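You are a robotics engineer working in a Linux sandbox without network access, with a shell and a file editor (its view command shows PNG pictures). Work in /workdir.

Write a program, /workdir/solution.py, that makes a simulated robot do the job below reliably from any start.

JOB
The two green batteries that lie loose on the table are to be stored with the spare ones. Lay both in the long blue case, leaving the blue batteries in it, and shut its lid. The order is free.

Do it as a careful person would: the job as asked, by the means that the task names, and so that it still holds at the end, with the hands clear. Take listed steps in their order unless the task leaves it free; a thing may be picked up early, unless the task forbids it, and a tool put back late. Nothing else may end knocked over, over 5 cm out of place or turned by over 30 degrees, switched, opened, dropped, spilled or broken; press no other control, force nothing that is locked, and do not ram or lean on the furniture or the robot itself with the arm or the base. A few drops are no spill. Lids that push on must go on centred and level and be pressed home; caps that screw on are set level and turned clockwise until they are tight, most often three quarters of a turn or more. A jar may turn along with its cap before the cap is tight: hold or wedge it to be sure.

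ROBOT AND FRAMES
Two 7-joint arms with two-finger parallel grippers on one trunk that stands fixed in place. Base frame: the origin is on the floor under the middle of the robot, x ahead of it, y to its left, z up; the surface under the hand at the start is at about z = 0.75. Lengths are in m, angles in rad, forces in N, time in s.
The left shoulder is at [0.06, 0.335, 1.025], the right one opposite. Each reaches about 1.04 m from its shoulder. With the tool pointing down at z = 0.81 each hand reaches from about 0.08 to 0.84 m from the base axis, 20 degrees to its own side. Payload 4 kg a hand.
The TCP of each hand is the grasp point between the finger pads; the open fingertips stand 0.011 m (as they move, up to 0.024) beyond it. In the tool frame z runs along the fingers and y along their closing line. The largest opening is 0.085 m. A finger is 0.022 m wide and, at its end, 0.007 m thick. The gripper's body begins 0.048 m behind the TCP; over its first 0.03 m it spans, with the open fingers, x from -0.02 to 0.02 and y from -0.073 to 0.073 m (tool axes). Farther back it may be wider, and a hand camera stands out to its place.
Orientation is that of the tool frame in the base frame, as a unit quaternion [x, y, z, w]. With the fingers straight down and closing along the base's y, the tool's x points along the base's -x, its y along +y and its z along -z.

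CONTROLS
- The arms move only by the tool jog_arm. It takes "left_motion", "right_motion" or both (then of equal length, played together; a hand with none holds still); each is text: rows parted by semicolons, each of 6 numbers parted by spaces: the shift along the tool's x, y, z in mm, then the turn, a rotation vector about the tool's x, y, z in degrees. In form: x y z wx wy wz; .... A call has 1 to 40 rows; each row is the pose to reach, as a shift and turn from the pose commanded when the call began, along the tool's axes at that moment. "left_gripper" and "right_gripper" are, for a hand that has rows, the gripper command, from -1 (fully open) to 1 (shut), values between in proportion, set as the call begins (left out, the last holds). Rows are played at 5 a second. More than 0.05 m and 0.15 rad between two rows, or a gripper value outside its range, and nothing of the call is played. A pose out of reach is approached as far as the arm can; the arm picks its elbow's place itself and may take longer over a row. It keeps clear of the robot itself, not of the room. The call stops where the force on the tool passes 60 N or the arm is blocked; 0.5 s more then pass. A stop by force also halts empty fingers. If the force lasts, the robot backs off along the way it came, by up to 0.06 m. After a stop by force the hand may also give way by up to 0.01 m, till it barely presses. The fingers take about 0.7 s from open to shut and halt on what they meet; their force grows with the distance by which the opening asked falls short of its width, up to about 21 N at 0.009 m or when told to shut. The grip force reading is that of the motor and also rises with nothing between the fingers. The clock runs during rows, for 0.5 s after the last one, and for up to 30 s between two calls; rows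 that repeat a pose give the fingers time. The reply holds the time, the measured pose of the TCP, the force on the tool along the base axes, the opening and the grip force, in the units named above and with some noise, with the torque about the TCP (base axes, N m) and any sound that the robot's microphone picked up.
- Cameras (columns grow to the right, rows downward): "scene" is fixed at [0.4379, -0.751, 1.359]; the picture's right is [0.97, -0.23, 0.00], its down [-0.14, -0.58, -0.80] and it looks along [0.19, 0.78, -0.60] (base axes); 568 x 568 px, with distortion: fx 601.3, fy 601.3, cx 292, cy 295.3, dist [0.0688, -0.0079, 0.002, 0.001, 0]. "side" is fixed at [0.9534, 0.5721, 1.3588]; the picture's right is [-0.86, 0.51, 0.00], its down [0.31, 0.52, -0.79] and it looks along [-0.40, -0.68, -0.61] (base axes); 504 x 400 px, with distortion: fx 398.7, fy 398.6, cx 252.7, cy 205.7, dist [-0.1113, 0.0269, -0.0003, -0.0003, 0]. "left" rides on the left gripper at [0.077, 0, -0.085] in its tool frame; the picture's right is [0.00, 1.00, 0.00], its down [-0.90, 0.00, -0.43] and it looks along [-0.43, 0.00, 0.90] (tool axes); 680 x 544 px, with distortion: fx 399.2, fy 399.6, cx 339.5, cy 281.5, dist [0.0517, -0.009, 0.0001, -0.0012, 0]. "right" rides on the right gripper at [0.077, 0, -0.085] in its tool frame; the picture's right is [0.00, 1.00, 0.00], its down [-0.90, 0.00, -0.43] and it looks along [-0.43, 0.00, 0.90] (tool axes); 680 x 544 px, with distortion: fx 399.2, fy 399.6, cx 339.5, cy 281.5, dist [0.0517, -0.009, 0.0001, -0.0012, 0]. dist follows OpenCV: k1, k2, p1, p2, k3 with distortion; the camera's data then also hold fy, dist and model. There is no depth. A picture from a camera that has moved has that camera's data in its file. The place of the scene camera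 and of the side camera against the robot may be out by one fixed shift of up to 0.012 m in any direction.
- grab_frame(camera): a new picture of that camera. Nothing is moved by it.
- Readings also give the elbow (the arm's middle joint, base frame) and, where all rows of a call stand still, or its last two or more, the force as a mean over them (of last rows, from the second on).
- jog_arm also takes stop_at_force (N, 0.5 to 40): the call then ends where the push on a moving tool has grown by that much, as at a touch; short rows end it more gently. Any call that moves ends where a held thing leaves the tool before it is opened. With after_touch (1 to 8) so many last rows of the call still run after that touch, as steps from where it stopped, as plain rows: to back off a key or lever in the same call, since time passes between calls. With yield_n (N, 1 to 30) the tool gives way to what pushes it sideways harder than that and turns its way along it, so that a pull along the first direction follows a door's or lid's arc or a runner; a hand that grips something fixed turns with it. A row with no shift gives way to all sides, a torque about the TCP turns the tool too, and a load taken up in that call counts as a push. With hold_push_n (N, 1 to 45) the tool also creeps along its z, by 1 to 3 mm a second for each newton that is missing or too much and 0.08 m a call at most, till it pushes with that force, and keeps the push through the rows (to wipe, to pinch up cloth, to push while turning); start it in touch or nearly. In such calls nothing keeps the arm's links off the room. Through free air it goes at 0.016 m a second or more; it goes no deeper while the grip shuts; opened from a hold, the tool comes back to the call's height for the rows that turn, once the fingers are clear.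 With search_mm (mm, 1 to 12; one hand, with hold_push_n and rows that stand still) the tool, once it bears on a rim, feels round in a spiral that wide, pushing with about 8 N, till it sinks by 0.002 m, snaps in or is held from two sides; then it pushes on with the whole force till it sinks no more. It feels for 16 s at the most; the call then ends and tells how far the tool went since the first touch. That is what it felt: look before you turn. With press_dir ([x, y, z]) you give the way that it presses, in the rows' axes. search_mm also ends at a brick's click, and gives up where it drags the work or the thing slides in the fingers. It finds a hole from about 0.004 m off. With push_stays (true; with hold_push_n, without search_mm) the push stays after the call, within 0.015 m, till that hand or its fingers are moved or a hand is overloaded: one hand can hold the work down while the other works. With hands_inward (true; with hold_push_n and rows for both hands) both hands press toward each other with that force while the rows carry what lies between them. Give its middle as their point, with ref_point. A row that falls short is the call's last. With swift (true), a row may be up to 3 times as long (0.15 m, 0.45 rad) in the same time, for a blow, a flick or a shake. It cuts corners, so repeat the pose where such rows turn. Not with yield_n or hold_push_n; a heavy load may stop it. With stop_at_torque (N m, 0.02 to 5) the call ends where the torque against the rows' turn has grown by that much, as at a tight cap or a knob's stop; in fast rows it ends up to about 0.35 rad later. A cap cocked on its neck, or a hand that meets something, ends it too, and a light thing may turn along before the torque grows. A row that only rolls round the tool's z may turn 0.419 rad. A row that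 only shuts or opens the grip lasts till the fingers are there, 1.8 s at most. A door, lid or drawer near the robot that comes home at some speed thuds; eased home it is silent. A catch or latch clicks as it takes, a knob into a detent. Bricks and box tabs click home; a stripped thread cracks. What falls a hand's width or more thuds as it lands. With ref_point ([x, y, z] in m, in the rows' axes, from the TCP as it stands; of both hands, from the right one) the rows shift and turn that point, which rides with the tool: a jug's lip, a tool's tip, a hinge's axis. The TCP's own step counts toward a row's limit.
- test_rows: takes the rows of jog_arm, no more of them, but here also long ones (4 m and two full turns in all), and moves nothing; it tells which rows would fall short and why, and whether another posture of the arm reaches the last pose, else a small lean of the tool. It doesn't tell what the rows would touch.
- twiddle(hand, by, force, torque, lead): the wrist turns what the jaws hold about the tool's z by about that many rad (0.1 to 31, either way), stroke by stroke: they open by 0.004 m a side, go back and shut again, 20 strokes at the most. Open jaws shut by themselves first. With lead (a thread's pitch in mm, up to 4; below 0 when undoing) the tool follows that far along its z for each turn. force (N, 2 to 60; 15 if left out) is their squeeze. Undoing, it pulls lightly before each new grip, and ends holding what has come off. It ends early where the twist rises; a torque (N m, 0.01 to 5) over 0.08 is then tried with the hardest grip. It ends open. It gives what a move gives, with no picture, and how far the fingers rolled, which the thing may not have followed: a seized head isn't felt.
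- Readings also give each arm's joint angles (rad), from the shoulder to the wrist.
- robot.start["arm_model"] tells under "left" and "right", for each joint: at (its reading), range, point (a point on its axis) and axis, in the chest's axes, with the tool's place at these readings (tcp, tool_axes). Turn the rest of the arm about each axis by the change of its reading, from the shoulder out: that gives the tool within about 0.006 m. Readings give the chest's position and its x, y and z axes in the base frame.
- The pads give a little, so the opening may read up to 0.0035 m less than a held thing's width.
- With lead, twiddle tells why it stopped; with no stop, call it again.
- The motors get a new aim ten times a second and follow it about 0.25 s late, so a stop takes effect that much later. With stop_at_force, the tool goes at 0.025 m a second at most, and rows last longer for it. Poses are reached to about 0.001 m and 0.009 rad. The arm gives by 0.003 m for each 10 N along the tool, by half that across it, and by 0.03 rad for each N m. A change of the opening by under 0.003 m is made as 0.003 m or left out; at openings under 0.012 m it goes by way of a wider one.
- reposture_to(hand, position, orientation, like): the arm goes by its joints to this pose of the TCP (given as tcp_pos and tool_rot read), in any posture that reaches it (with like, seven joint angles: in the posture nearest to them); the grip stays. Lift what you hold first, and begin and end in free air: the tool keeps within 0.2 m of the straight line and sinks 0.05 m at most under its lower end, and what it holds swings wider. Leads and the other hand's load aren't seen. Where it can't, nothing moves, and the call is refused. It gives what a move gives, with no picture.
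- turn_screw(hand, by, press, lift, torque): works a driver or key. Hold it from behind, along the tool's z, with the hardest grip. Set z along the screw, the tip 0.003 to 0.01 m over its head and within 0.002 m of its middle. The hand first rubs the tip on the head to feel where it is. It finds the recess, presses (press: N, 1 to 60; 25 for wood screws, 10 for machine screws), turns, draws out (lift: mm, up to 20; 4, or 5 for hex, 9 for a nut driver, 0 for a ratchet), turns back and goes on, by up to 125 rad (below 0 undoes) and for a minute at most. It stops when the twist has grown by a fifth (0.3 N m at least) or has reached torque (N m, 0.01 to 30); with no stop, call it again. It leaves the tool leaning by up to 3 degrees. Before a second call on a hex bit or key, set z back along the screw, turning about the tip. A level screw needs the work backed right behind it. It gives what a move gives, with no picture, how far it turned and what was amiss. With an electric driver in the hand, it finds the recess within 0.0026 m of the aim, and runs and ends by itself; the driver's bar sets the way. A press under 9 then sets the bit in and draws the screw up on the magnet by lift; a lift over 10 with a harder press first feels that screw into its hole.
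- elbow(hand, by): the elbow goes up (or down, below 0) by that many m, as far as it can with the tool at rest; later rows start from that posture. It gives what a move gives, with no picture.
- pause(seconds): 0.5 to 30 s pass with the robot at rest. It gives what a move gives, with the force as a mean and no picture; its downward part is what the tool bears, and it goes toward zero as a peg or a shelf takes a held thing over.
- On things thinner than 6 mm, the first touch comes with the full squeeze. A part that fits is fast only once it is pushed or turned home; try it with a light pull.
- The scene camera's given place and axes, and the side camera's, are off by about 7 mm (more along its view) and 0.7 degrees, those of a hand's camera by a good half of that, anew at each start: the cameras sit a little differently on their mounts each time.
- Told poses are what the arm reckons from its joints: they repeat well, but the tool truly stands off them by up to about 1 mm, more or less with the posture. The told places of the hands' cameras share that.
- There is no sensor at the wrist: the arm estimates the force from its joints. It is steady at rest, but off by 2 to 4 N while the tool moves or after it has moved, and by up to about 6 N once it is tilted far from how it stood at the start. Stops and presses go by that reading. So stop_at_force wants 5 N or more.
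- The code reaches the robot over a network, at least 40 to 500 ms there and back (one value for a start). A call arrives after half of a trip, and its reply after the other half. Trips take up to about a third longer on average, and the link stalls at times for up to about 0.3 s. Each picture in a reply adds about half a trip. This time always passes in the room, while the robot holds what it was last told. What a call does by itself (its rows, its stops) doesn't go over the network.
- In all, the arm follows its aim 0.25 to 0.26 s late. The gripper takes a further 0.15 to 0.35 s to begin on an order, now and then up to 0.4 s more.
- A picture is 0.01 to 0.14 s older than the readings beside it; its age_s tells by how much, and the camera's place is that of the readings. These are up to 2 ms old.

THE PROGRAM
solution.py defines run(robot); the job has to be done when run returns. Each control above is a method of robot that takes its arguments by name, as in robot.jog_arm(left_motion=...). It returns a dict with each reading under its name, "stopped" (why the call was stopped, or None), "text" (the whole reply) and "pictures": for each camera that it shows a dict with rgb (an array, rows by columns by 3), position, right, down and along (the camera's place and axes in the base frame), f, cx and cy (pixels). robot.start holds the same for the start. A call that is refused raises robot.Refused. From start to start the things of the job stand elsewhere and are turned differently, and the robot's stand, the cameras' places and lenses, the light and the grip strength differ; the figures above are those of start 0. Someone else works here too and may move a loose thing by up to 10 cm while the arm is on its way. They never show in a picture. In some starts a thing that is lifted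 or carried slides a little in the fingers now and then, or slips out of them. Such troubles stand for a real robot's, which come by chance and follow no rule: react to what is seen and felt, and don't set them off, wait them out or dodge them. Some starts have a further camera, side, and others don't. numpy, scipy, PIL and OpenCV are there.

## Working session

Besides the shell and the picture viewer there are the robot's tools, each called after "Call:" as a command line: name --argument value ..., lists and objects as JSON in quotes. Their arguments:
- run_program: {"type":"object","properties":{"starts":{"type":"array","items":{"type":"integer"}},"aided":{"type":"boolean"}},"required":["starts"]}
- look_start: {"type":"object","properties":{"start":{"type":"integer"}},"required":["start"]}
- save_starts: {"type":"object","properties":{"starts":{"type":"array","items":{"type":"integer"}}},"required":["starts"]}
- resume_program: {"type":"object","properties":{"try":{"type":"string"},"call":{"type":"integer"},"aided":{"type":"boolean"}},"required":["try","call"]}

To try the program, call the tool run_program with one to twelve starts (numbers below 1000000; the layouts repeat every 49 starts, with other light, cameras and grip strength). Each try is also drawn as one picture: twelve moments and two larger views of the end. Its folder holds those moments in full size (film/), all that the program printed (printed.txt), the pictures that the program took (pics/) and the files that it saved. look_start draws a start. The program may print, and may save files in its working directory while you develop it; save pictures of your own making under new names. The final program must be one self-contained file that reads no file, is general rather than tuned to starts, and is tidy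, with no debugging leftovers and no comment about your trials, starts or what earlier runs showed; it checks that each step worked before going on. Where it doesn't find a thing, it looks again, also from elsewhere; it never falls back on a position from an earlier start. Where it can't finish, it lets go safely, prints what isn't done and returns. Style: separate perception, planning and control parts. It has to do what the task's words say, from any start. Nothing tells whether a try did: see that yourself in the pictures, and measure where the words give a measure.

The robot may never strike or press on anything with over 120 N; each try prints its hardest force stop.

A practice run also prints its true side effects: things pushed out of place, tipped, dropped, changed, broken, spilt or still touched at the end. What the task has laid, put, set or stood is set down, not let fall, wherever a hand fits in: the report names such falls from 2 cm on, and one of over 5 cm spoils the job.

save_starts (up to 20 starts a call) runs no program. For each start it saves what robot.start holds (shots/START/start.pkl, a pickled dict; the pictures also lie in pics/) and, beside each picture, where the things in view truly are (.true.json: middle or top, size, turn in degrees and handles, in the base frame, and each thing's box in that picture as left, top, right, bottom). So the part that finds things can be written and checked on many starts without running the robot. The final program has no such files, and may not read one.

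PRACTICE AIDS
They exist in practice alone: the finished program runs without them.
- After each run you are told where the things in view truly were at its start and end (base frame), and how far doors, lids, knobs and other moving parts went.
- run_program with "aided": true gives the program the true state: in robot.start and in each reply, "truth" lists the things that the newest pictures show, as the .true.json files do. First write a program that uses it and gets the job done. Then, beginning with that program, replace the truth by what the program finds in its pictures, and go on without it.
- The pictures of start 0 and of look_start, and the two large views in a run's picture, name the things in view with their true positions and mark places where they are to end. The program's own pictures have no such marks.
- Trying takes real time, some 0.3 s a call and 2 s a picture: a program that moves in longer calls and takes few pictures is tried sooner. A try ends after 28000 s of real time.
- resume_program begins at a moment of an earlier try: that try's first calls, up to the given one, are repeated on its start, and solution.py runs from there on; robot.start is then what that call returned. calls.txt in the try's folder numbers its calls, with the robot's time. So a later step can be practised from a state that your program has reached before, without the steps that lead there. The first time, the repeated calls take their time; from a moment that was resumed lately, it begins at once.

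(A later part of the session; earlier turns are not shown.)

```bash
cd /workdir && cat dev/p3_planning.py
```

```text
# ======================================================================================
# Planning
# ======================================================================================

EASY_REACH, FULL_REACH = 0.66, 0.729    # from the shoulder to the wrist
HOVER_Z = TABLE_Z + 0.15                # a hand at this height passes over the open lid
TRANSIT_Z = TABLE_Z + 0.20
RIM_LIFT = 0.028                        # takes the fingertips and a battery above the tray's rim
AMPLE_GAP, LEAST_GAP = 0.012, 0.0015
FLOOR_GAP = 0.0012
LONGEST_DROP = 0.017
PUSH_RADIUS = 0.058                     # how far from the hinge the lid is pushed
LID_WIDE = 93 * DEG
RELAY_COST = 3.0                        # of setting a battery down on the way and taking it anew
EASY_LAYING_COST = 2.6


class Arm:
    """The kinematics of one arm, from the model that the robot gives."""

    def __init__(self, start, name):
        model = start["arm_model"][name]
        chest = Pose(np.array(start["chest position"]), np.array(start["chest axes"]).T)
        self.name = name
        self.rest = np.array(model["at"])
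        self.low, self.high = np.array(model["range"]).T
        self.pivots = chest.place(model["point"])
        self.axes = [unit(chest.axes @ axis) for axis in model["axis"]]
        self.tool = chest @ Pose(np.array(model["tcp"]), Rotation.from_matrix(model["tool_axes"]).as_matrix().T)
        self.shoulder = self.pivots[0] + self.axes[0] * ((self.pivots[1] - self.pivots[0]) @ self.axes[0])
        self.wrist = self.tool.local(self.pivots[5])[2]

    def forward(self, joints):
        """The tool's pose, and each joint's pivot and axis."""
        link, pivots, axes = Pose(np.zeros(3)), [], []
        for pivot, axis, angle in zip(self.pivots, self.axes, joints - self.rest):
            pivots.append(link.place(pivot))
            axes.append(link.axes @ axis)
            turned = link.axes @ turn(axis, angle)
            link = Pose(pivots[-1] - turned @ pivot, turned)
        return link @ self.tool, np.array(pivots), np.array(axes)

    def solve(self, pose, seed):
        """Joints near the seed that reach the pose with the upper arm rolled as in the seed, or None."""
        joints = np.array(seed, float)
        for _ in range(40):
            tool, pivots, axes = self.forward(joints)
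            miss = np.r_[pose.position - tool.position, 0.3 * rotation_vector(pose.axes @ tool.axes.T)]
            if np.linalg.norm(miss) < 0.0005:
                return (joints + np.pi) % (2 * np.pi) - np.pi
            rates = np.column_stack([np.cross(axes, tool.position - pivots), 0.3 * axes, 0.02 * np.eye(7)[2]])
            step = np.linalg.solve(rates @ rates.T + 1e-4 * np.eye(7), rates @ np.r_[miss, 0.02 * (seed[2] - joints[2])])
            joints += step * min(1.0, 0.4 / np.abs(step).max())
            joints[3] = max(joints[3], 0.1)
        return None

    def margin(self, joints, path):
        """How near the joints come to their limits along a path; below 0 if they can't follow it."""
        least = np.inf
        for pose in path:
            reached = self.solve(pose, joints)
            if reached is None or np.abs(reached - joints).max() > np.pi:
                return -1.0
            joints = reached
            least = min(least, np.minimum(joints - self.low, self.high - joints).min())
        return least

    def posture(self, path):
        """Joints with the elbow high for the first pose, from which the arm can follow the path, or None."""
        for upper_arm, last in product((0.0, -0.4, 0.4, -0.8, 0.8), (-1.6, 1.6)):
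            joints = self.solve(path[0], (bearing(path[0].position - self.shoulder), 0.8, upper_arm, 1.2, 0, 1, last))
            if joints is not None and self.margin(joints, path) > 0.2:
                return joints
        return None

    def reach(self, axes, positions):
        return np.linalg.norm(positions + self.wrist * axes[:, 2] - self.shoulder, axis=-1)

    def strain(self, axes, positions):
        """The cost of stretching the arm to these positions of the tool."""
        reach = self.reach(axes, positions)
        return np.where(reach < FULL_REACH, 1.5 * ramp(reach, EASY_REACH, FULL_REACH) ** 2, np.inf)

    def raised(self, pose, z):
        """The pose lifted to this height, and drawn in towards the shoulder as far as reach demands."""
        pose = pose.at_height(max(z, pose.position[2]))
        outward = pose.place(self.wrist * Z) - self.shoulder
        excess = np.linalg.norm(outward[:2]) - np.sqrt((FULL_REACH - 0.005) ** 2 - outward[2] ** 2)
        return pose.shifted(-max(excess, 0.0) * heading(bearing(outward)))


@dataclass
class World:
    """What is known of the table. What lies in the case is kept in the case's frame."""
    table: TableMap
    case: Case = None
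    spares: list = field(default_factory=list)
    stored: list = field(default_factory=list)
    loose: list = field(default_factory=list)

    def contents(self):
        return self.spares + [battery.box() for battery in self.stored]

    def obstacles(self, leave_out=None):
        return (self.case.walls() + [box.carried_by(self.case.frame) for box in self.contents()]
                + [battery.box() for battery in self.loose if battery is not leave_out] + self.case.lid_boxes())

    def clutter(self, points):
        """The share of these points that hang over something other than the bare table or the case."""
        return np.mean((self.table.room(points) == 0) & ~self.case.covers(points, 0.03))


@dataclass
class Aim:
    """One orientation and opening of the tool, with the positions to try it at and their costs."""
    axes: np.ndarray
    opening: float
    positions: np.ndarray
    costs: np.ndarray


@dataclass
class Move:
    """A way down for one arm, from a hover through a pose just above the goal to the goal."""
    arm: Arm
    path: list
    opening: float
    posture: np.ndarray
    cost: float

    def carried_by(self, change, tolerance):
        """The move following a small change of its target's pose; None if the change calls for a new plan."""
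        path = [change @ pose for pose in self.path]
        distance, angle = path[-1].gap(self.path[-1])
        in_reach = all(self.arm.reach(pose.axes, pose.position) < FULL_REACH + 0.003 for pose in path)
        return replace(self, path=path) if in_reach and distance + 0.03 * angle < tolerance else None


def tool_axes(yaw, pitch=0.0, roll=0.0):
    """Fingers down and the camera's side towards the yaw; pitch raises that side, roll leans sideways."""
    return turn(Z, yaw) @ turn(X, roll) @ turn(Y, -pitch) @ np.diag([1.0, -1.0, -1.0])


def lean_cost(axes):
    """Upright is best, and a lowered camera is worse than a raised one."""
    return 3 * (1 + axes[2, 2]) + 3 * min(axes[2, 0], 0.0) ** 2


def crowding(gaps):
    return np.where(gaps < LEAST_GAP, np.inf, 3 * (1 - gaps / AMPLE_GAP) ** 2)


def clearance(boxes, points, shifts):
    """For each shift of the points, their least distance from the boxes, up to an ample gap."""
    gaps = np.full(len(shifts), AMPLE_GAP)
    for box in boxes:
        alive = gaps >= LEAST_GAP
        if not alive.any():
            break
        local, moves, reach = box.pose.local(points), shifts[alive] @ box.pose.axes, box.half + AMPLE_GAP
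        near = np.all((local + moves.max(axis=0) > -reach) & (local + moves.min(axis=0) < reach), axis=1)
        if near.any():
            gaps[alive] = np.minimum(gaps[alive], box.distance(points[near] + shifts[alive, None]).min(axis=1))
    return gaps


def way_down(arm, goal, points, boxes, case):
    """The freest of several paths from a hover to the goal, and its least gap."""
    above = goal.shifted(RIM_LIFT * Z)
    lean = -(HOVER_Z - above.position[2]) * goal.axes[:, 2] * (1, 1, 0)
    along, back = case.frame.axes[:, 0], case.frame.axes[:, 1]
    best, widest = None, -np.inf
    for offset in (lean, lean - 0.03 * back, 0 * lean, lean + 0.03 * back, lean + 0.05 * along, lean - 0.05 * along):
        hover = arm.raised(above.shifted(offset), HOVER_Z)
        gap = clearance(boxes, points, np.linspace(above.position, hover.position, 12)).min()
        if gap > widest + 0.001:
            best, widest = [hover, above, goal], gap
    return best, widest


def best_move(arm, aims, world, boxes, load=np.empty((0, 3)), limit=np.inf):
    """The cheapest aim that is free, in reach and has a way down, as a move; None if none is under the limit."""
    priced = [(aim.costs + arm.strain(aim.axes, aim.positions) + lean_cost(aim.axes), aim) for aim in aims]
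    best = None
    for costs, aim in sorted(priced, key=lambda pair: pair[0].min()):
        if costs.min() >= limit:
            break
        positions, costs = aim.positions[costs < limit], costs[costs < limit]
        gripper = gripper_points(aim.opening) @ aim.axes.T
        gaps = clearance(boxes, gripper, positions)
        gaps[positions[:, 2] + gripper[:, 2].min() < TABLE_Z] = 0.0
        for index in np.argsort(costs + crowding(gaps))[:3]:
            cost = costs[index] + 2 * world.clutter(gripper[::10] + positions[index])
            if cost + crowding(gaps[index]) >= limit:
                continue
            goal = Pose(positions[index], aim.axes)
            path, gap = way_down(arm, goal, np.vstack([gripper, load @ aim.axes.T]), boxes, world.case)
            cost += crowding(min(gap, gaps[index]))
            posture = arm.posture(path) if cost < limit else None
            if posture is not None:
                best, limit = Move(arm, path, aim.opening, posture, float(cost)), float(cost)
    return best


def plan_view(arms, target, height=HOVER_Z, case=None):
    """A move to where a hand's camera looks down on the target, from in front of the lid if a case is given."""
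    options = []
    for yaw, pitch, roll in product(np.arange(12) * 30, (-10, 10, 25, 40), (0, -18, 18, -36, 36)):
        axes = tool_axes(yaw * DEG, pitch * DEG, roll * DEG)
        sight, mount = axes @ CAMERA_AXES[:, 2], axes @ CAMERA_POSITION
        camera = target + sight * (height + mount[2] - target[2]) / sight[2]
        cost = 5 * (1 + sight[2]) + 0.3 * lean_cost(axes)
        if case is not None:
            cost += 4 * ramp(case.lid_frame.local(camera)[2], -0.04, 0.0)
        options += [(cost + arm.strain(axes, camera - mount) + np.linalg.norm(camera - mount - arm.shoulder),
                     arm, Pose(camera - mount, axes)) for arm in arms]
    for cost, arm, pose in sorted(options, key=lambda option: option[0]):
        posture = arm.posture([pose]) if np.isfinite(cost) else None
        if posture is not None:
            return Move(arm, [pose], FULL_OPENING, posture, cost)
    return None


def plan_parking(arm):
    pose = Pose(arm.shoulder + (0.26, np.copysign(0.13, arm.shoulder[1]), 0.03), tool_axes(0.0))
    return Move(arm, [pose], FULL_OPENING, arm.posture([pose]), 0.0)


@dataclass(frozen=True)
class Grip:
    """A battery is taken by its sides or its ends, upright or pitched, and at or short of its middle."""
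    pitch: float
    by_ends: bool = False
    overhang: float = 0.0

    @property
    def width(self):
        return BATTERY_LENGTH if self.by_ends else 2 * BATTERY_RADIUS

    @property
    def cost(self):
        return 1.0 * self.by_ends + 60 * self.overhang

    def held(self):
        """The battery in the tool frame, as deep between the pads as the table allows."""
        axes, tip = tool_axes(0, self.pitch), fingertip(self.width)
        level, up = axes[0], axes[2]
        lowest = np.array([-np.copysign(FINGER_HALF_WIDTH, self.pitch), 0, tip])
        line = lowest + (BATTERY_RADIUS - FLOOR_GAP) * up + np.linspace(-0.025, 0.025, 201)[:, None] * level
        on_pad = (np.abs(line[:, 0]) <= FINGER_HALF_WIDTH) & (line[:, 2] <= tip)
        return Battery(line[on_pad].mean(axis=0) + self.overhang * level, Y if self.by_ends else level)


GRIPS = ([Grip(pitch * DEG) for pitch in (0, -10, 10, 20, 30, 39, 47, 54)]
         + [Grip(pitch * DEG, overhang=0.013) for pitch in (0, 15, 30, 45)]
         + [Grip(pitch * DEG, by_ends=True) for pitch in (0, 20, 36, 50)])


def plan_pick(arm, grip, battery, world):
    """A move to take the battery in this grip; askew fingers turn it into line as they shut."""
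    held, aims = grip.held(), []
    for flip, skew in product((0, 180), (0,) if grip.by_ends or grip.overhang else (0, -12, 12, -24, 24)):
        axes = tool_axes(bearing(battery.axis) + (flip + skew + 90 * grip.by_ends) * DEG, grip.pitch)
        aims.append(Aim(axes, grip.width + 0.02 + 0.0006 * abs(skew), np.array([battery.centre - axes @ held.centre]),
                        np.array([grip.cost + (skew / 16) ** 2])))
    return best_move(arm, aims, world, world.obstacles(battery), held.surface_points())


def plan_laying(arm, grip, held, world, places, limit=np.inf, longest_drop=LONGEST_DROP):
    """A move to lay the held battery at one of the places, each a bearing with centres and their costs."""
    opening, load = grip.width + 0.008, held.surface_points()
    solid = np.vstack([gripper_points(grip.width), gripper_points(opening), load])
    level = 0.0 if grip.by_ends else np.arctan(held.axis[2] / held.axis[0])
    aims = []
    for pitch, roll in product(level + np.arange(-50, 51, 10) * DEG, np.arange(-50, 51, 10) * DEG):
        leaning = tool_axes(0, pitch, roll)
        least_drop = ((held.centre - solid) @ leaning[2]).max() - BATTERY_RADIUS + FLOOR_GAP / 2
        if least_drop > longest_drop or not -21 * DEG < pitch < 58 * DEG:
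            continue
        for drop, (yaw, centres, costs), flip in product((least_drop, longest_drop), places, (0, np.pi)):
            costs = costs + (drop / 0.0055) ** 2
            hopeful = costs + lean_cost(leaning) < limit
            if hopeful.any():
                axes = turn(Z, yaw + flip - bearing(leaning @ held.axis)) @ leaning
                positions = centres[hopeful] + drop * Z - axes @ held.centre
                behind_lid = (axes @ CAMERA_POSITION) @ world.case.frame.axes[:, 1] > 0
                aims.append(Aim(axes, opening, positions, costs[hopeful] + 0.3 * behind_lid))
    return best_move(arm, aims, world, world.obstacles(), load, limit)


def places_in_case(world):
    """The free places on the tray's floor. While another battery is to follow, those that leave it room are best."""
    local = np.array(list(product(np.arange(-0.088, 0.089, 0.004), np.arange(-0.02, 0.021, 0.004),
                                  [CASE_WALL + BATTERY_RADIUS])))
    centres, boxes, places = world.case.frame.place(local), world.obstacles(), []
    stations = np.arange(CASE_WALL - CASE_HALF_LENGTH, CASE_HALF_LENGTH - CASE_WALL, 0.002)
    for box in world.spares:
        stations = stations[np.abs(stations - box.pose.position[0]) > box.half[0]]
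    for angle in np.arange(12) * 15 * DEG:
        lying = Battery(np.zeros(3), heading(world.case.yaw + angle)).surface_points()
        costs = 0.5 * crowding(clearance(boxes, lying, centres))
        if not world.stored:
            beyond = (stations - local[:, :1]) / (lying @ world.case.frame.axes[:, 0]).max()
            costs += 4 * ramp(0.002 * np.maximum((beyond > 1).sum(axis=1), (beyond < -1).sum(axis=1)), 0.085, 0.04) ** 2
        free = np.isfinite(costs)
        if free.any():
            places.append((world.case.yaw + angle, centres[free], costs[free]))
    return places


def places_on_table(world):
    """Bare places, well away from everything, that both arms reach with ease."""
    centres = np.array(list(product(np.arange(0.45, 0.78, 0.03), np.arange(-0.3, 0.31, 0.03),
                                    [TABLE_Z + BATTERY_RADIUS])))
    room = np.min([world.table.room(centres), *[box.distance(centres) for box in world.obstacles()]], axis=0)
    costs = 6 * ramp(room, 0.13, 0.05) + 30 * np.sum((centres[:, :2] - (0.58, 0.0)) ** 2, axis=1)
    chosen = [index for index in np.argsort(costs) if room[index] > 0.05][:30]
    return [(yaw, centres[chosen], costs[chosen]) for yaw in np.array([-30, 0, 30]) * DEG] if chosen else []


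@dataclass
class Transfer:
    """How a battery is taken up, and the cost of laying it in the case beyond which it is better taken anew."""
    grip: Grip
    pick: Move
    laying_limit: float


def plan_transfer(arms, world, battery, laying_limit=np.inf):
    """The best arm and grip for taking this battery up and laying it in the case, or None."""
    places = places_in_case(world)
    picks = {(arm, grip): plan_pick(arm, grip, battery, world) for grip, arm in product(GRIPS, arms)}
    ranked = sorted(picks, key=lambda key: picks[key].cost if picks[key] else np.inf)
    easiest = picks[ranked[0]]
    if easiest is None:
        return None
    best, limit = None, np.inf
    for arm, grip in ranked:
        pick, relayed = picks[arm, grip], easiest.cost + RELAY_COST + grip.cost + lean_cost(tool_axes(0, grip.pitch))
        direct = pick is not None and pick.cost <= relayed
        cost = pick.cost if direct else relayed
        laying = plan_laying(arm, grip, grip.held(), world, places, min(limit - cost, laying_limit))
        if laying is not None:
            best = Transfer(grip, pick, laying.cost + RELAY_COST) if direct else Transfer(ranked[0][1], easiest, 0.0)
            limit = cost + laying.cost
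    return best


def touching_lid(case, angle, side, axes, station):
    """Where shut fingers touch the lid at this angle, on its outside (1) or inside (-1), this far along it."""
    lid = replace(case, lid=angle).lid_frame @ Pose(LID_THICKNESS / 2 * Z)
    position = lid.place((station, -PUSH_RADIUS, 0)) - fingertip(0) * axes[:, 2]
    x, y, z = lid.local(gripper_points(0) @ axes.T + position).T
    over = (np.abs(x) < CASE_HALF_LENGTH + 0.004) & (y < 0) & (y > -HINGE_Y - CASE_HALF_WIDTH - 0.002)
    return Pose(position + side * (LID_THICKNESS / 2 - (side * z[over]).min()) * lid.axes[:, 2], axes)


def plan_push(arms, world, angle):
    """A move that brings shut fingers next to the lid, from where they can push it to this angle, or None."""
    case, stations, best = world.case, np.arange(-0.08, 0.081, 0.02), None
    side = np.sign(case.lid - angle)
    for arm in arms:
        aims = []
        for yaw, pitch in product(np.arange(12) * 30 * DEG, np.array([0, 12, 24, 34, 43, 52]) * DEG):
            axes = tool_axes(case.yaw + yaw, pitch)
            first, last = (touching_lid(case, lid, side, axes, 0.0).position + np.outer(stations, case.frame.axes[:, 0])
                           for lid in (case.lid, angle))
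            costs = arm.strain(axes, last) + (stations / 0.07) ** 2 + 0.15 * (1 + np.sin(yaw))
            aims.append(Aim(axes, 0.0, first + 0.014 * side * case.lid_frame.axes[:, 2], costs))
        best = best_move(arm, aims, world, world.obstacles(), limit=best.cost if best else np.inf) or best
    return best


def lid_arc(case, start, angle):
    """The poses by which the fingers, from their start next to the lid, push it to this angle."""
    station = case.frame.local(start.place(fingertip(0) * Z))[0]
    return [touching_lid(case, lid, np.sign(case.lid - angle), start.axes, station)
            for lid in np.linspace(case.lid, angle, int(abs(case.lid - angle) / (6 * DEG)) + 2)]
```

```bash
cd /workdir && cat dev/p4_control.py dev/p5_job.py
```

```text
# ======================================================================================
# Control
# ======================================================================================

class Fault(Exception):
    """A step did not work as planned."""


@dataclass
class Load:
    """A battery between the fingers, in the tool frame."""
    transfer: Transfer
    battery: Battery


class Hand:
    """One arm with its gripper and camera. It leaves a low place only by the way it came."""

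    def __init__(self, robot, name):
        self.robot, self.name, self.arm = robot, name, Arm(robot.start, name)
        self.mount_error, self.mount_quality = find_mount_error(robot.start["pictures"][name])
        self.parked, self.clicked = False, False
        self.way_back = []
        self.load = None
        self._read(robot.start)
        self.commanded = self.pose

    def _read(self, reply):
        self.pose = Pose(np.array(reply[f"{self.name}_tcp_pos"]),
                         Rotation.from_quat(reply[f"{self.name}_tool_rot"]).as_matrix())
        self.joints = np.array(reply[f"{self.name}_joint angles"])
        self.width = reply[f"{self.name}_grip_width"]
        self.clicked = self.clicked or "click" in str(reply.get("heard"))

    def _settle(self, reply, goal):
        """Take in the reply to a move; whether the move ran to its end."""
        self._read(reply)
        self.parked = False
        complete = not reply["stopped"] and not any("out of reach" in key for key in reply)
        self.commanded = goal if complete else self.pose
        return complete

    def jog(self, path, opening=None, step=0.03, stop_at_force=None):
        """Play a path in rows no longer than the step; False if something stopped it."""
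        poses = [self.commanded]
        for pose in path:
            last = poses[-1]
            distance, angle = last.gap(pose)
            count = int(max(distance / step, angle / 0.1)) + 1
            poses += [last.towards(pose, (index + 1) / count) for index in range(count)]
        options = {} if stop_at_force is None else {"stop_at_force": stop_at_force}
        if opening is not None and self.load is None:
            options[f"{self.name}_gripper"] = float(np.clip(1 - 2 * opening / FULL_OPENING, -1, 1))
        for first in range(1, len(poses), 40):
            batch = poses[first:first + 40]
            rows = [self.commanded.inverse() @ pose for pose in batch]
            options[f"{self.name}_motion"] = "; ".join(
                " ".join(f"{value:.2f}" for value in (*row.position * 1000, *rotation_vector(row.axes) / DEG))
                for row in rows)
            if not self._settle(self.robot.jog_arm(**options), batch[-1]):
                return False
        return True

    def follow(self, path, opening=None, step=0.03):
        """Play a path through free air."""
        if not self.jog(path, opening, step):
            raise Fault(f"the {self.name} hand was stopped on its way")

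    def touch_down(self, move):
        """Go slowly from just above a move's goal to the goal, or to a touch; how far short the hand stays."""
        self.way_back = move.path[1::-1]
        self.jog(move.path[1:], step=0.003, stop_at_force=8)
        return self.pose.gap(move.path[-1])[0]

    def back_out(self):
        while self.way_back:
            self.follow(self.way_back[:1], step=0.015)
            del self.way_back[0]

    def grip(self, opening):
        self.jog([self.commanded], opening)

    def release(self, opening):
        self.load = None
        self.grip(opening)

    def holds(self, grip):
        return grip.width - 0.005 < self.width < grip.width + 0.008

    def swing(self, pose, posture):
        """Go by the joints into a posture near the given one; if the robot refuses, lead the tool along that way."""
        try:
            reply = self.robot.reposture_to(hand=self.name, position=pose.position.tolist(), like=posture.tolist(),
                                            orientation=Rotation.from_matrix(pose.axes).as_quat().tolist())
        except self.robot.Refused:
            way = [self.arm.forward(joints)[0] for joints in np.linspace(self.joints, posture, 12)[1:-1]]
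            self.follow([self.arm.raised(station, TRANSIT_Z) for station in way] + [pose])
        else:
            if not self._settle(reply, pose):
                raise Fault(f"the {self.name} hand was stopped in its swing")

    def rise(self, z):
        self.back_out()
        if self.commanded.position[2] < z - 0.002:
            self.follow([self.arm.raised(self.commanded, z)])

    def travel(self, move, opening=None):
        """Go over everything on the table to the start of a move."""
        start = move.path[0]
        self.rise(HOVER_Z)
        if np.abs(move.posture - self.joints).max() > 0.5:
            self.rise(TRANSIT_Z)
            self.swing(self.arm.raised(start, TRANSIT_Z), move.posture)
        self.follow([start], opening)

    def park(self):
        """Wait beside the trunk with open fingers, out of the way of the other arm and the cameras."""
        if not self.parked and self.load is None:
            self.travel(plan_parking(self.arm), FULL_OPENING)
            self.parked = True

    def view(self, picture):
        view = View(picture, self.mount_error)
        view.disregard([self.pose.place(box.surface_points()) for box in finger_boxes(self.width)])
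        return view

    def look(self):
        picture = self.robot.grab_frame(camera=self.name)["pictures"][self.name]
        if self.width > FULL_OPENING - 0.001 and self.mount_quality < 0.8:
            error, quality = find_mount_error(picture)
            if quality > self.mount_quality:
                self.mount_error, self.mount_quality = error, quality
        return self.view(picture)


# ======================================================================================
# The job
# ======================================================================================

BATTERIES = 2
MOST_STEPS = 40
SEARCH_SPOTS = [(0.72, -0.2), (0.72, 0.2), (0.9, 0.0), (0.5, 0.0),
                (0.88, -0.35), (0.88, 0.35), (0.55, -0.4), (0.55, 0.4)]


class Job:
    def __init__(self, robot):
        self.robot = robot
        self.hands = {name: Hand(robot, name) for name in ("left", "right")}
        self.world = World(TableMap())
        self.inspected = False
        self.shut = False

    def run(self):
        views = [self.hands[name].view(picture) if name in self.hands else View(picture)
                 for name, picture in self.robot.start["pictures"].items()]
        self.spot_case(views)
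        self.spot_batteries(views)
        for _ in range(MOST_STEPS):
            try:
                self.step()
            except Fault as fault:
                print(f"Trying again: {fault}.")
            if self.shut:
                break
        self.withdraw()

    def step(self):
        """Take the next step that the state of things calls for."""
        world = self.world
        if world.case is None:
            self.search(self.spot_case)
        elif self.carrier:
            self.lay_down(self.carrier)
        elif not self.inspected:
            self.inspect_case()
        elif len(world.stored) >= BATTERIES:
            self.push_lid(0.0)
        elif world.loose:
            self.fetch(world.loose[0])
        else:
            self.search(self.spot_batteries)

    @property
    def carrier(self):
        return next((hand for hand in self.hands.values() if hand.load), None)

    @property
    def arms(self):
        """The arms that may move: while a battery is held, only the arm that holds it."""
        return [hand.arm for hand in self.hands.values() if self.carrier in (None, hand)]

    def use(self, arm):
        """The hand of this arm, once the other one is out of its way."""
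        for hand in self.hands.values():
            if hand.arm is not arm:
                hand.park()
        return self.hands[arm.name]

    # ---- keeping track of things

    def spot_case(self, views):
        """Find the case roughly, in pictures from afar."""
        self.world.case = find_case(views)
        self.inspected = False
        return self.world.case is not None

    def spot_batteries(self, views):
        """Find the loose batteries roughly, in pictures from afar."""
        world = self.world
        for view in views:
            world.table.add(view)
        sightings = [(battery, match / np.linalg.norm(battery.centre - view.camera.position))
                     for view in views for battery, match in find_batteries(view, world.case)
                     if match > 0.5 and lies_in_the_open(view, battery)
                     and (world.case is None or not world.case.covers(battery.centre))]
        world.loose = [battery for battery, _ in distinct(sightings, 0.06)]
        return bool(world.loose)

    def search(self, spot):
        """Look over the table again, with the fixed cameras and then from one place after another."""
        for hand in self.hands.values():
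            hand.park()
        fixed = [name for name in self.robot.start["pictures"] if name not in self.hands]
        if spot([View(self.robot.grab_frame(camera=name)["pictures"][name]) for name in fixed]):
            return
        for place in SEARCH_SPOTS:
            move = plan_view(self.arms, np.r_[place, TABLE_Z], TABLE_Z + 0.3)
            if move and spot([self.view_from(move)]):
                return
        self.inspected = False

    def view_from(self, move):
        hand = self.use(move.arm)
        hand.travel(move, FULL_OPENING)
        return hand.look()

    def note_case(self, view, free_lid=False):
        """Measure the case anew in a close picture; the change of its pose."""
        before = self.world.case
        self.world.case = track_case(view, before, free_lid)
        if self.world.case is None:
            raise Fault("the case is not where it was")
        return self.world.case.frame @ before.frame.inverse()

    def note_batteries(self, view):
        """Take over what a close picture shows of loose batteries; all the green batteries that it shows."""
        world = self.world
        world.table.add(view)
        seen = [battery for battery, match in find_batteries(view, world.case) if match > 0.55]
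        loose = [battery for battery in seen if not world.case.covers(battery.centre)]
        world.loose = loose + [old for old in world.loose
                               if view.sample(view.wood, old.stretch(0.005, GREEN_LENGTH, 4, 0.003)).mean() < 0.7
                               and all(np.linalg.norm(old.centre - new.centre) > 0.05 for new in loose)]
        return seen

    def inspect_case(self):
        """Look into the case from close by: where it stands, how far it is open and what lies in it."""
        world = self.world
        before = world.case.frame
        move = plan_view(self.arms, before.position, case=world.case)
        if move is None:
            raise Fault("no hand can look into the case")
        view = self.view_from(move)
        self.note_case(view, free_lid=True)
        if before.gap(world.case.frame)[0] < 0.03:
            world.spares = find_spares(view, world.case) or world.spares
            world.stored = [battery.carried_by(world.case.frame.inverse())
                            for battery in self.note_batteries(view) if battery not in world.loose]
            self.inspected = True

    # ---- moving things

    def home_in(self, move, correct, opening=None):
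        """Go to just above the goal of a move, corrected by a look from each stop; None if it needs a new plan."""
        hand = self.use(move.arm)
        hand.travel(move, opening)
        move = correct(move)
        if move is None:
            return None
        hand.follow(move.path[:1])
        hand.way_back = move.path[:1]
        hand.follow(move.path[1:2], step=0.02)
        return correct(move)

    def fetch(self, battery):
        """Take a loose battery up, or first open the lid wider if the way into the case is narrow."""
        world = self.world
        can_widen = world.case.lid < LID_WIDE - 6 * DEG
        transfer = plan_transfer(self.arms, world, battery, EASY_LAYING_COST if can_widen else np.inf)
        if transfer is not None:
            self.take_up(battery, transfer)
        elif can_widen:
            self.push_lid(LID_WIDE)
        else:
            world.loose.remove(battery)
            raise Fault("no hand can bring that battery into the case")

    def take_up(self, battery, transfer):
        """Take a battery up, unless a closer look calls for a new plan."""
        world, hand, grip = self.world, self.hands[transfer.pick.arm.name], transfer.grip

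        def correct(move):
            nonlocal battery
            before = battery
            seen = self.note_batteries(hand.look())
            world.loose.sort(key=lambda other: np.linalg.norm(other.centre - before.centre))
            if not world.loose or world.loose[0] not in seen:
                world.loose = [other for other in world.loose if other is not before]
                raise Fault("the battery is not where it was")
            battery = world.loose[0]
            return move.carried_by(battery.change_from(before), 0.005)

        move = self.home_in(transfer.pick, correct, transfer.pick.opening)
        if move is None:
            return
        if hand.touch_down(move) > 0.004:
            raise Fault("the fingers met something above the table")
        hand.grip(0.0)
        if not hand.holds(grip):
            hand.grip(move.opening)
            raise Fault("the fingers did not close on the battery")
        world.loose.remove(battery)
        hand.load = Load(transfer, grip.held().pointing(battery.axis @ hand.pose.axes))
        hand.back_out()

    def note_load(self, hand):
        """Make sure that the battery is still held, and see how it lies in the fingers; the picture."""
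        if not hand.holds(hand.load.transfer.grip):
            hand.load, self.world.loose, self.inspected = None, [], False
            raise Fault("the battery has slipped out of the fingers")
        view = hand.look()
        hand.load.battery, _ = find_held(view, hand.pose, hand.load.battery)
        return view

    def lay_down(self, hand):
        """Lay the held battery in the case, or else on a bare place of the table."""
        world, load = self.world, hand.load
        hand.back_out()
        self.note_load(hand)
        plan = partial(plan_laying, hand.arm, load.transfer.grip, load.battery, world)
        move = plan(places_in_case(world), load.transfer.laying_limit)
        into_case = move is not None
        move = move or plan(places_on_table(world)) or plan(places_on_table(world), longest_drop=BATTERY_LENGTH)
        if move is None:
            raise Fault("there is no place to lay the battery")

        def correct(move):
            before = load.battery
            view = self.note_load(hand)
            slide = Pose(move.path[-1].axes @ (before.centre - load.battery.centre) * (1, 1, 0))
            return move.carried_by(slide @ self.note_case(view) if into_case else slide, 0.008)

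        move = self.home_in(move, correct)
        if move is None:
            return
        if hand.touch_down(move) > 0.007:
            raise Fault("the battery met something on its way down")
        hand.release(move.opening)
        if into_case:
            self.inspected = False
        else:
            world.loose.insert(0, load.battery.carried_by(move.path[-1]))
        hand.back_out()

    def push_lid(self, angle):
        """Push the lid to this angle with shut fingers; at 0, press it into its catch."""
        world = self.world
        move = plan_push(self.arms, world, angle)
        if move is None:
            raise Fault("no hand can reach the lid")
        hand = self.hands[move.arm.name]
        move = self.home_in(move, lambda move: move.carried_by(self.note_case(hand.look()), 0.008), 0.0)
        if move is None:
            return
        self.inspected, hand.clicked = False, False
        hand.touch_down(move)
        arc = lid_arc(world.case, move.path[-1], angle)
        world.case = replace(world.case, lid=angle)
        if angle > 0:
            hand.way_back = move.path[::-1]
            hand.jog(arc, step=0.004, stop_at_force=10)
        else:
            hand.way_back = []
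            hand.jog(arc[:-1], step=0.005, stop_at_force=10)
            hand.jog([arc[-1].shifted(-0.004 * Z)], step=0.0015, stop_at_force=12)
            self.shut = hand.clicked
        hand.rise(HOVER_Z)

    def withdraw(self):
        for hand in self.hands.values():
            hand.park()
        print("Done." if self.shut else "Not done.")


def run(robot):
    Job(robot).run()
```

```bash
cd /workdir && cat dev/tail.py && cat ana_common.py ana3.py t_plan.py && ls && ls runs
```

```text
# ---- development logging (not part of the final program)
import pickle as _pk, time as _time, traceback as _tb
_SH = []
_LOG = []
_print = print
def print(*a):
    t = ' '.join(map(str, a)); _LOG.append(t)
    if not t.startswith((' ', 'STEP')): _print(t)
_PLAIN = run


class _Proxy:
    def __init__(s, robot):
        s.r = robot; s.start = robot.start; s.Refused = robot.Refused; s.n = 0; s.last = robot.start

    def __getattr__(s, name):
        def call(**kw):
            s.n += 1
            try:
                r = getattr(s.r, name)(**kw)
            except Exception as e:
                print(f'  #{s.n} {name} REFUSED {e}'); raise
            if name == 'grab_frame':
                _SH.append((kw['camera'], r['pictures'][kw['camera']], r.get('truth'), s.last.get(kw['camera'] + '_grip_width')))
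                t = ' '.join(f"{x['name'][:6]}{x.get('centre', x.get('top'))}y{x.get('yaw', x.get('now'))}" for x in r.get('truth') or [] if x['name'].startswith(('remote battery', 'blue case')) and 'top' not in x and x.get('centre', [0])[0] < 1.05)
                print(f'  #{s.n} shot {len(_SH) - 1} {kw["camera"]} {t}')
            else:
                s.last = r
                h = kw.get('hand') or ('left' if 'left_motion' in kw else 'right')
                extra = {k: v for k, v in r.items() if not (k.startswith(('left_', 'right_', 'chest')) or 'allow' in k or k in ('t', 'text', 'truth', 'pictures', 'stopped'))}
                print(f"  #{s.n} t{r['t']} {name[:4]} {h[0]} {r[h + '_tcp_pos']} F{r[h + '_force']} w{r[h + '_grip_width']} q{np.round(r[h + '_joint angles'], 1).tolist()} {r['stopped'] or ''} {extra or ''}")
            return r
        return call


def _wrap(name, show):
    f = globals()[name]
    def g(*a, **k):
        t0 = _time.process_time(); r = f(*a, **k); print(f' {name}: {show(r, *a)} ({_time.process_time() - t0:.1f}s)'); return r
    globals()[name] = g


def _mv(m):
    return m and f"{m.arm.name} cost {m.cost:.1f} goal {m.path[-1].position.round(4)} tilt {np.degrees(np.arccos(-m.path[-1].axes[2, 2])):.0f} reach {m.arm.reach(m.path[-1].axes, m.path[-1].position):.3f}"


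def _bt(b):
    return f"{b.centre.round(4)} y{bearing(b.axis) / DEG:.0f}"


def _cs(c):
    return c and f"{c.x:.4f} {c.y:.4f} y{c.yaw / DEG:.1f} lid {c.lid / DEG:.1f}"


_wrap('plan_transfer', lambda r, *a: r and f"pitch {r.grip.pitch / DEG:.0f} ends {r.grip.by_ends} over {r.grip.overhang} limit {r.laying_limit:.1f} {_mv(r.pick)}")
_wrap('plan_push', lambda r, *a: _mv(r))
_wrap('find_batteries', lambda r, *a: [f"{_bt(b)} m{m:.2f}" for b, m in r])
_wrap('find_held', lambda r, v, tool, e: f"{(r[0].centre * 1000).round(1)} {r[0].axis.round(2)} m{r[1]:.2f} world {_bt(r[0].carried_by(tool))}")
_wrap('find_case', lambda r, *a: _cs(r))
_st = Job.step
def _step(self):
    print(f'STEP stored {len(self.world.stored)} loose {[_bt(b) for b in self.world.loose]} inspected {self.inspected} carrier {self.carrier and self.carrier.name}'); return _st(self)
Job.step = _step
_nc = Job.note_case
def _note_case(self, view, *a, **k):
    r = _nc(self, view, *a, **k); print(' note_case', _cs(self.world.case), f'm{case_match(view, self.world.case):.2f}'); return r
Job.note_case = _note_case
_hi = Job.home_in
def _home_in(self, move, *a, **k):
    print(' home_in', _mv(move)); return _hi(self, move, *a, **k)
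Job.home_in = _home_in


def run(robot):
    try:
        _PLAIN(_Proxy(robot))
    except Exception:
        print(_tb.format_exc())
    _pk.dump(_SH, open('shots.pkl', 'wb'))
    _pk.dump(robot.start, open('start.pkl', 'wb'))
    print(' cpu', _time.process_time())
    open('log.txt', 'w').write('\n'.join(_LOG) + '\n')
import os,sys,numpy as np
sys.path.insert(0,'dev')
import full as F
def parse(run):
    f=run+'/log.txt' if os.path.exists(run+'/log.txt') else run+'/printed.txt'
    return open(f).read().split('\n')
def toolof(pic):
    return F.Pose(np.array(pic['position']),np.column_stack([pic['right'],pic['down'],pic['along']]))@F.Pose(F.CAMERA_POSITION,F.CAMERA_AXES).inverse()
import pickle,sys,glob,re,numpy as np
sys.path.insert(0,'dev')
import full as F
from ana_common import *
for run in sorted(sum([glob.glob(a) for a in sys.argv[1:]],[])):
    S=pickle.load(open(run+'/shots.pkl','rb')); L=parse(run)
    out=[]; cur=None; grip=None; t=0; t0=0
    for l in L:
        m=re.match(r' plan_transfer: pitch (-?\d+) ends (\w+) over ([\d.]+)',l)
        if m: grip=F.Grip(float(m.group(1))*F.DEG,m.group(2)=='True',float(m.group(3)))
        m=re.match(r'\s+#\d+ t([\d.]+) .* w([\d.]+) ',l)
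        if m:
            t=float(m.group(1)); w=float(m.group(2))
            if cur is None and grip and abs(w-grip.width)<0.0012: cur=[]; t0=t; out.append((grip,cur))
            elif cur is not None and abs(w-grip.width)>0.003: cur.append(f'end {t-t0:.0f}s'); cur=None
        m=re.match(r'\s+#\d+ shot (\d+) ',l)
        if m and cur is not None:
            cam,pic,tr,w=S[int(m.group(1))]
            tool=toolof(pic); B=[np.array(x['centre']) for x in tr if x['name']=='remote battery']
            h=min((tool.local(b) for b in B),key=np.linalg.norm); d=(h-grip.held().centre)*1000; ax=F.tool_axes(0,grip.pitch)
            cur.append((t-t0,d@ax[0],-d@ax[2]))
    for g,c in out:
        big=max([abs(x[2]) for x in c if not isinstance(x,str)]+[0])
        if big>1.9 or '-a' in sys.argv: print(run[5:],f'p{g.pitch/F.DEG:.0f} e{int(g.by_ends)} o{g.overhang}',' | '.join(x if isinstance(x,str) else f'{x[0]:.0f}s along {x[1]:.1f} down {x[2]:.1f}' for x in c))
import sys,pickle,time,numpy as np
src=''.join(open(f'dev/{f}.py').read() for f in('p1_geometry','p2_perception','p3_planning'))
open('dev/plan.py','w').write(src);sys.path.insert(0,'dev')
from plan import *
from summ import truth
def world_of(s):
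    d=pickle.load(open(f'shots/{s}/start.pkl','rb'));T,b,c,l,n=truth(s)
    arms=[Arm(d,h) for h in('left','right')]
    tm=TableMap()
    for k,p in d['pictures'].items():
        if k!='side': tm.add(View(p))
    w=World(tm,Case(*c['top'][:2],c['yaw']*DEG),[Box.spanning(Pose(np.zeros(3)),(-0.094,-0.03,0.004),(-0.030,0.023,0.018))],[],[Battery(np.array(x['centre']),heading(x['yaw']*DEG)) for x in b])
    return arms,w
def desc(m,w):
    g=m.path[-1];z=w.case.frame.axes.T@g.axes
    return f"{m.arm.name[0]} c{m.cost:.1f} tilt{np.degrees(np.arccos(-g.axes[2,2])):.0f} r{np.linalg.norm(g.place(m.arm.wrist*Z)-m.arm.shoulder):.3f} q3 {m.posture[2]:.1f} q6 {m.posture[5]:.1f}"
def sim(arms,w,verbose=True):
    out=[];ok=True
    t0=time.time();v=plan_view(arms,w.case.frame.position,case=w.case);out.append('view '+(desc(v,w) if v else 'NONE')+f' t{time.time()-t0:.1f}')
    for it in range(5):
        if not w.loose: break
        b=w.loose[0];t0=time.time();tr=plan_transfer(arms,w,b,EASY_LAYING_COST)
        if tr is None:
            if w.case.lid<88*DEG:
                p=plan_push(arms,w,LID_WIDE);out.append('OPEN '+(desc(p,w)+f' x{w.case.frame.local(p.path[-1].place(0.0245*Z))[0]*1000:.0f}' if p else 'NONE'))
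                if p: w.case.lid=92*DEG
            tr=plan_transfer(arms,w,b)
        t1=time.time()
        if tr is None: out.append('NO TRANSFER');ok=False;break
        w.loose.remove(b);held=tr.grip.held()
        lay=plan_laying(tr.pick.arm,tr.grip,held,w,places_in_case(w) if tr.direct else places_on_table(w))
        if lay is None: out.append('NO LAY');ok=False;break
        nb=held.carried_by(lay.path[-1]);loc=nb.carried_by(w.case.frame.inverse())
        skew=(np.degrees(bearing(tr.pick.path[-1].axes@held.axis)-bearing(b.axis))+90)%180-90
        gap=clearance(w.obstacles(),gripper_points(lay.opening)@lay.path[-1].axes.T,lay.path[-1].position[None])[0]
        out.append(f"{'END' if tr.grip.by_ends else 'side'} {tr.grip.pitch/DEG:.0f}{'+' if tr.grip.overhang else ''} skew{skew:.0f} pick[{desc(tr.pick,w)}] {'lay' if tr.direct else 'RELAY'}[{desc(lay,w)}] at {np.round((loc if tr.direct else nb).centre*1000).astype(int)} yaw{np.degrees(bearing(loc.axis)):.0f} gap{gap*1000:.1f} t{t1-t0:.1f}+{time.time()-t1:.1f}")
        if tr.direct: w.stored.append(Battery(np.r_[loc.centre[:2],0.011],heading(bearing(loc.axis))))
        else: w.loose.insert(0,Battery(np.r_[nb.centre[:2],0.757],heading(bearing(nb.axis))))
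    t0=time.time();p=plan_push(arms,w,0);out.append('push '+(desc(p,w)+f' x{w.case.frame.local(p.path[-1].place(0.0245*Z))[0]*1000:.0f}' if p else 'NONE')+f' t{time.time()-t0:.1f}')
    return ok and not w.loose and p is not None and v is not None,out
if __name__=='__main__':
    print(len(gripper_points(0.02)))
    for s in eval(sys.argv[1]):
        arms,w=world_of(s);w.case.lid=float(sys.argv[2] if len(sys.argv)>2 else 80)*DEG;ok,out=sim(arms,w)
        print(s,'OK' if ok else 'FAIL',*out,sep='\n    ',flush=True)
ana.py
ana2.py
ana3.py
ana_common.py
build.sh
cal.py
cal2.py
calX.pkl
calX2.pkl
cls.py
col.py
dev
g1.py
mont.py
ortho.py
pics
runs
sheet.py
shots
solution.py
start0
summ.py
t_brute.py
t_close.py
t_cls.py
t_mask.py
t_plan.py
t_shape.py
t_start.py
t_vis.py
z.py
004_start0
005_start1
006_start0
006_start2
007_start0
008_start0
008_start1
008_start3
008_start4
008_start5
008_start6
009_start10
009_start11
009_start12
009_start13
009_start14
009_start15
009_start16
009_start17
009_start18
009_start7
009_start8
009_start9
010_start1048
010_start1049
010_start1050
010_start1051
010_start1052
010_start1053
010_start1060
010_start1065
010_start1071
010_start1072
010_start1073
010_start1074
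```

```bash
cd /workdir && python ana3.py 'runs/0*' -a 2>&1 | tail -90
```

```text
Traceback (most recent call last):
  File "/workdir/ana3.py", line 18, in <module>
    cam,pic,tr,w=S[int(m.group(1))]
    ^^^^^^^^^^^^
ValueError: not enough values to unpack (expected 4, got 3)
```

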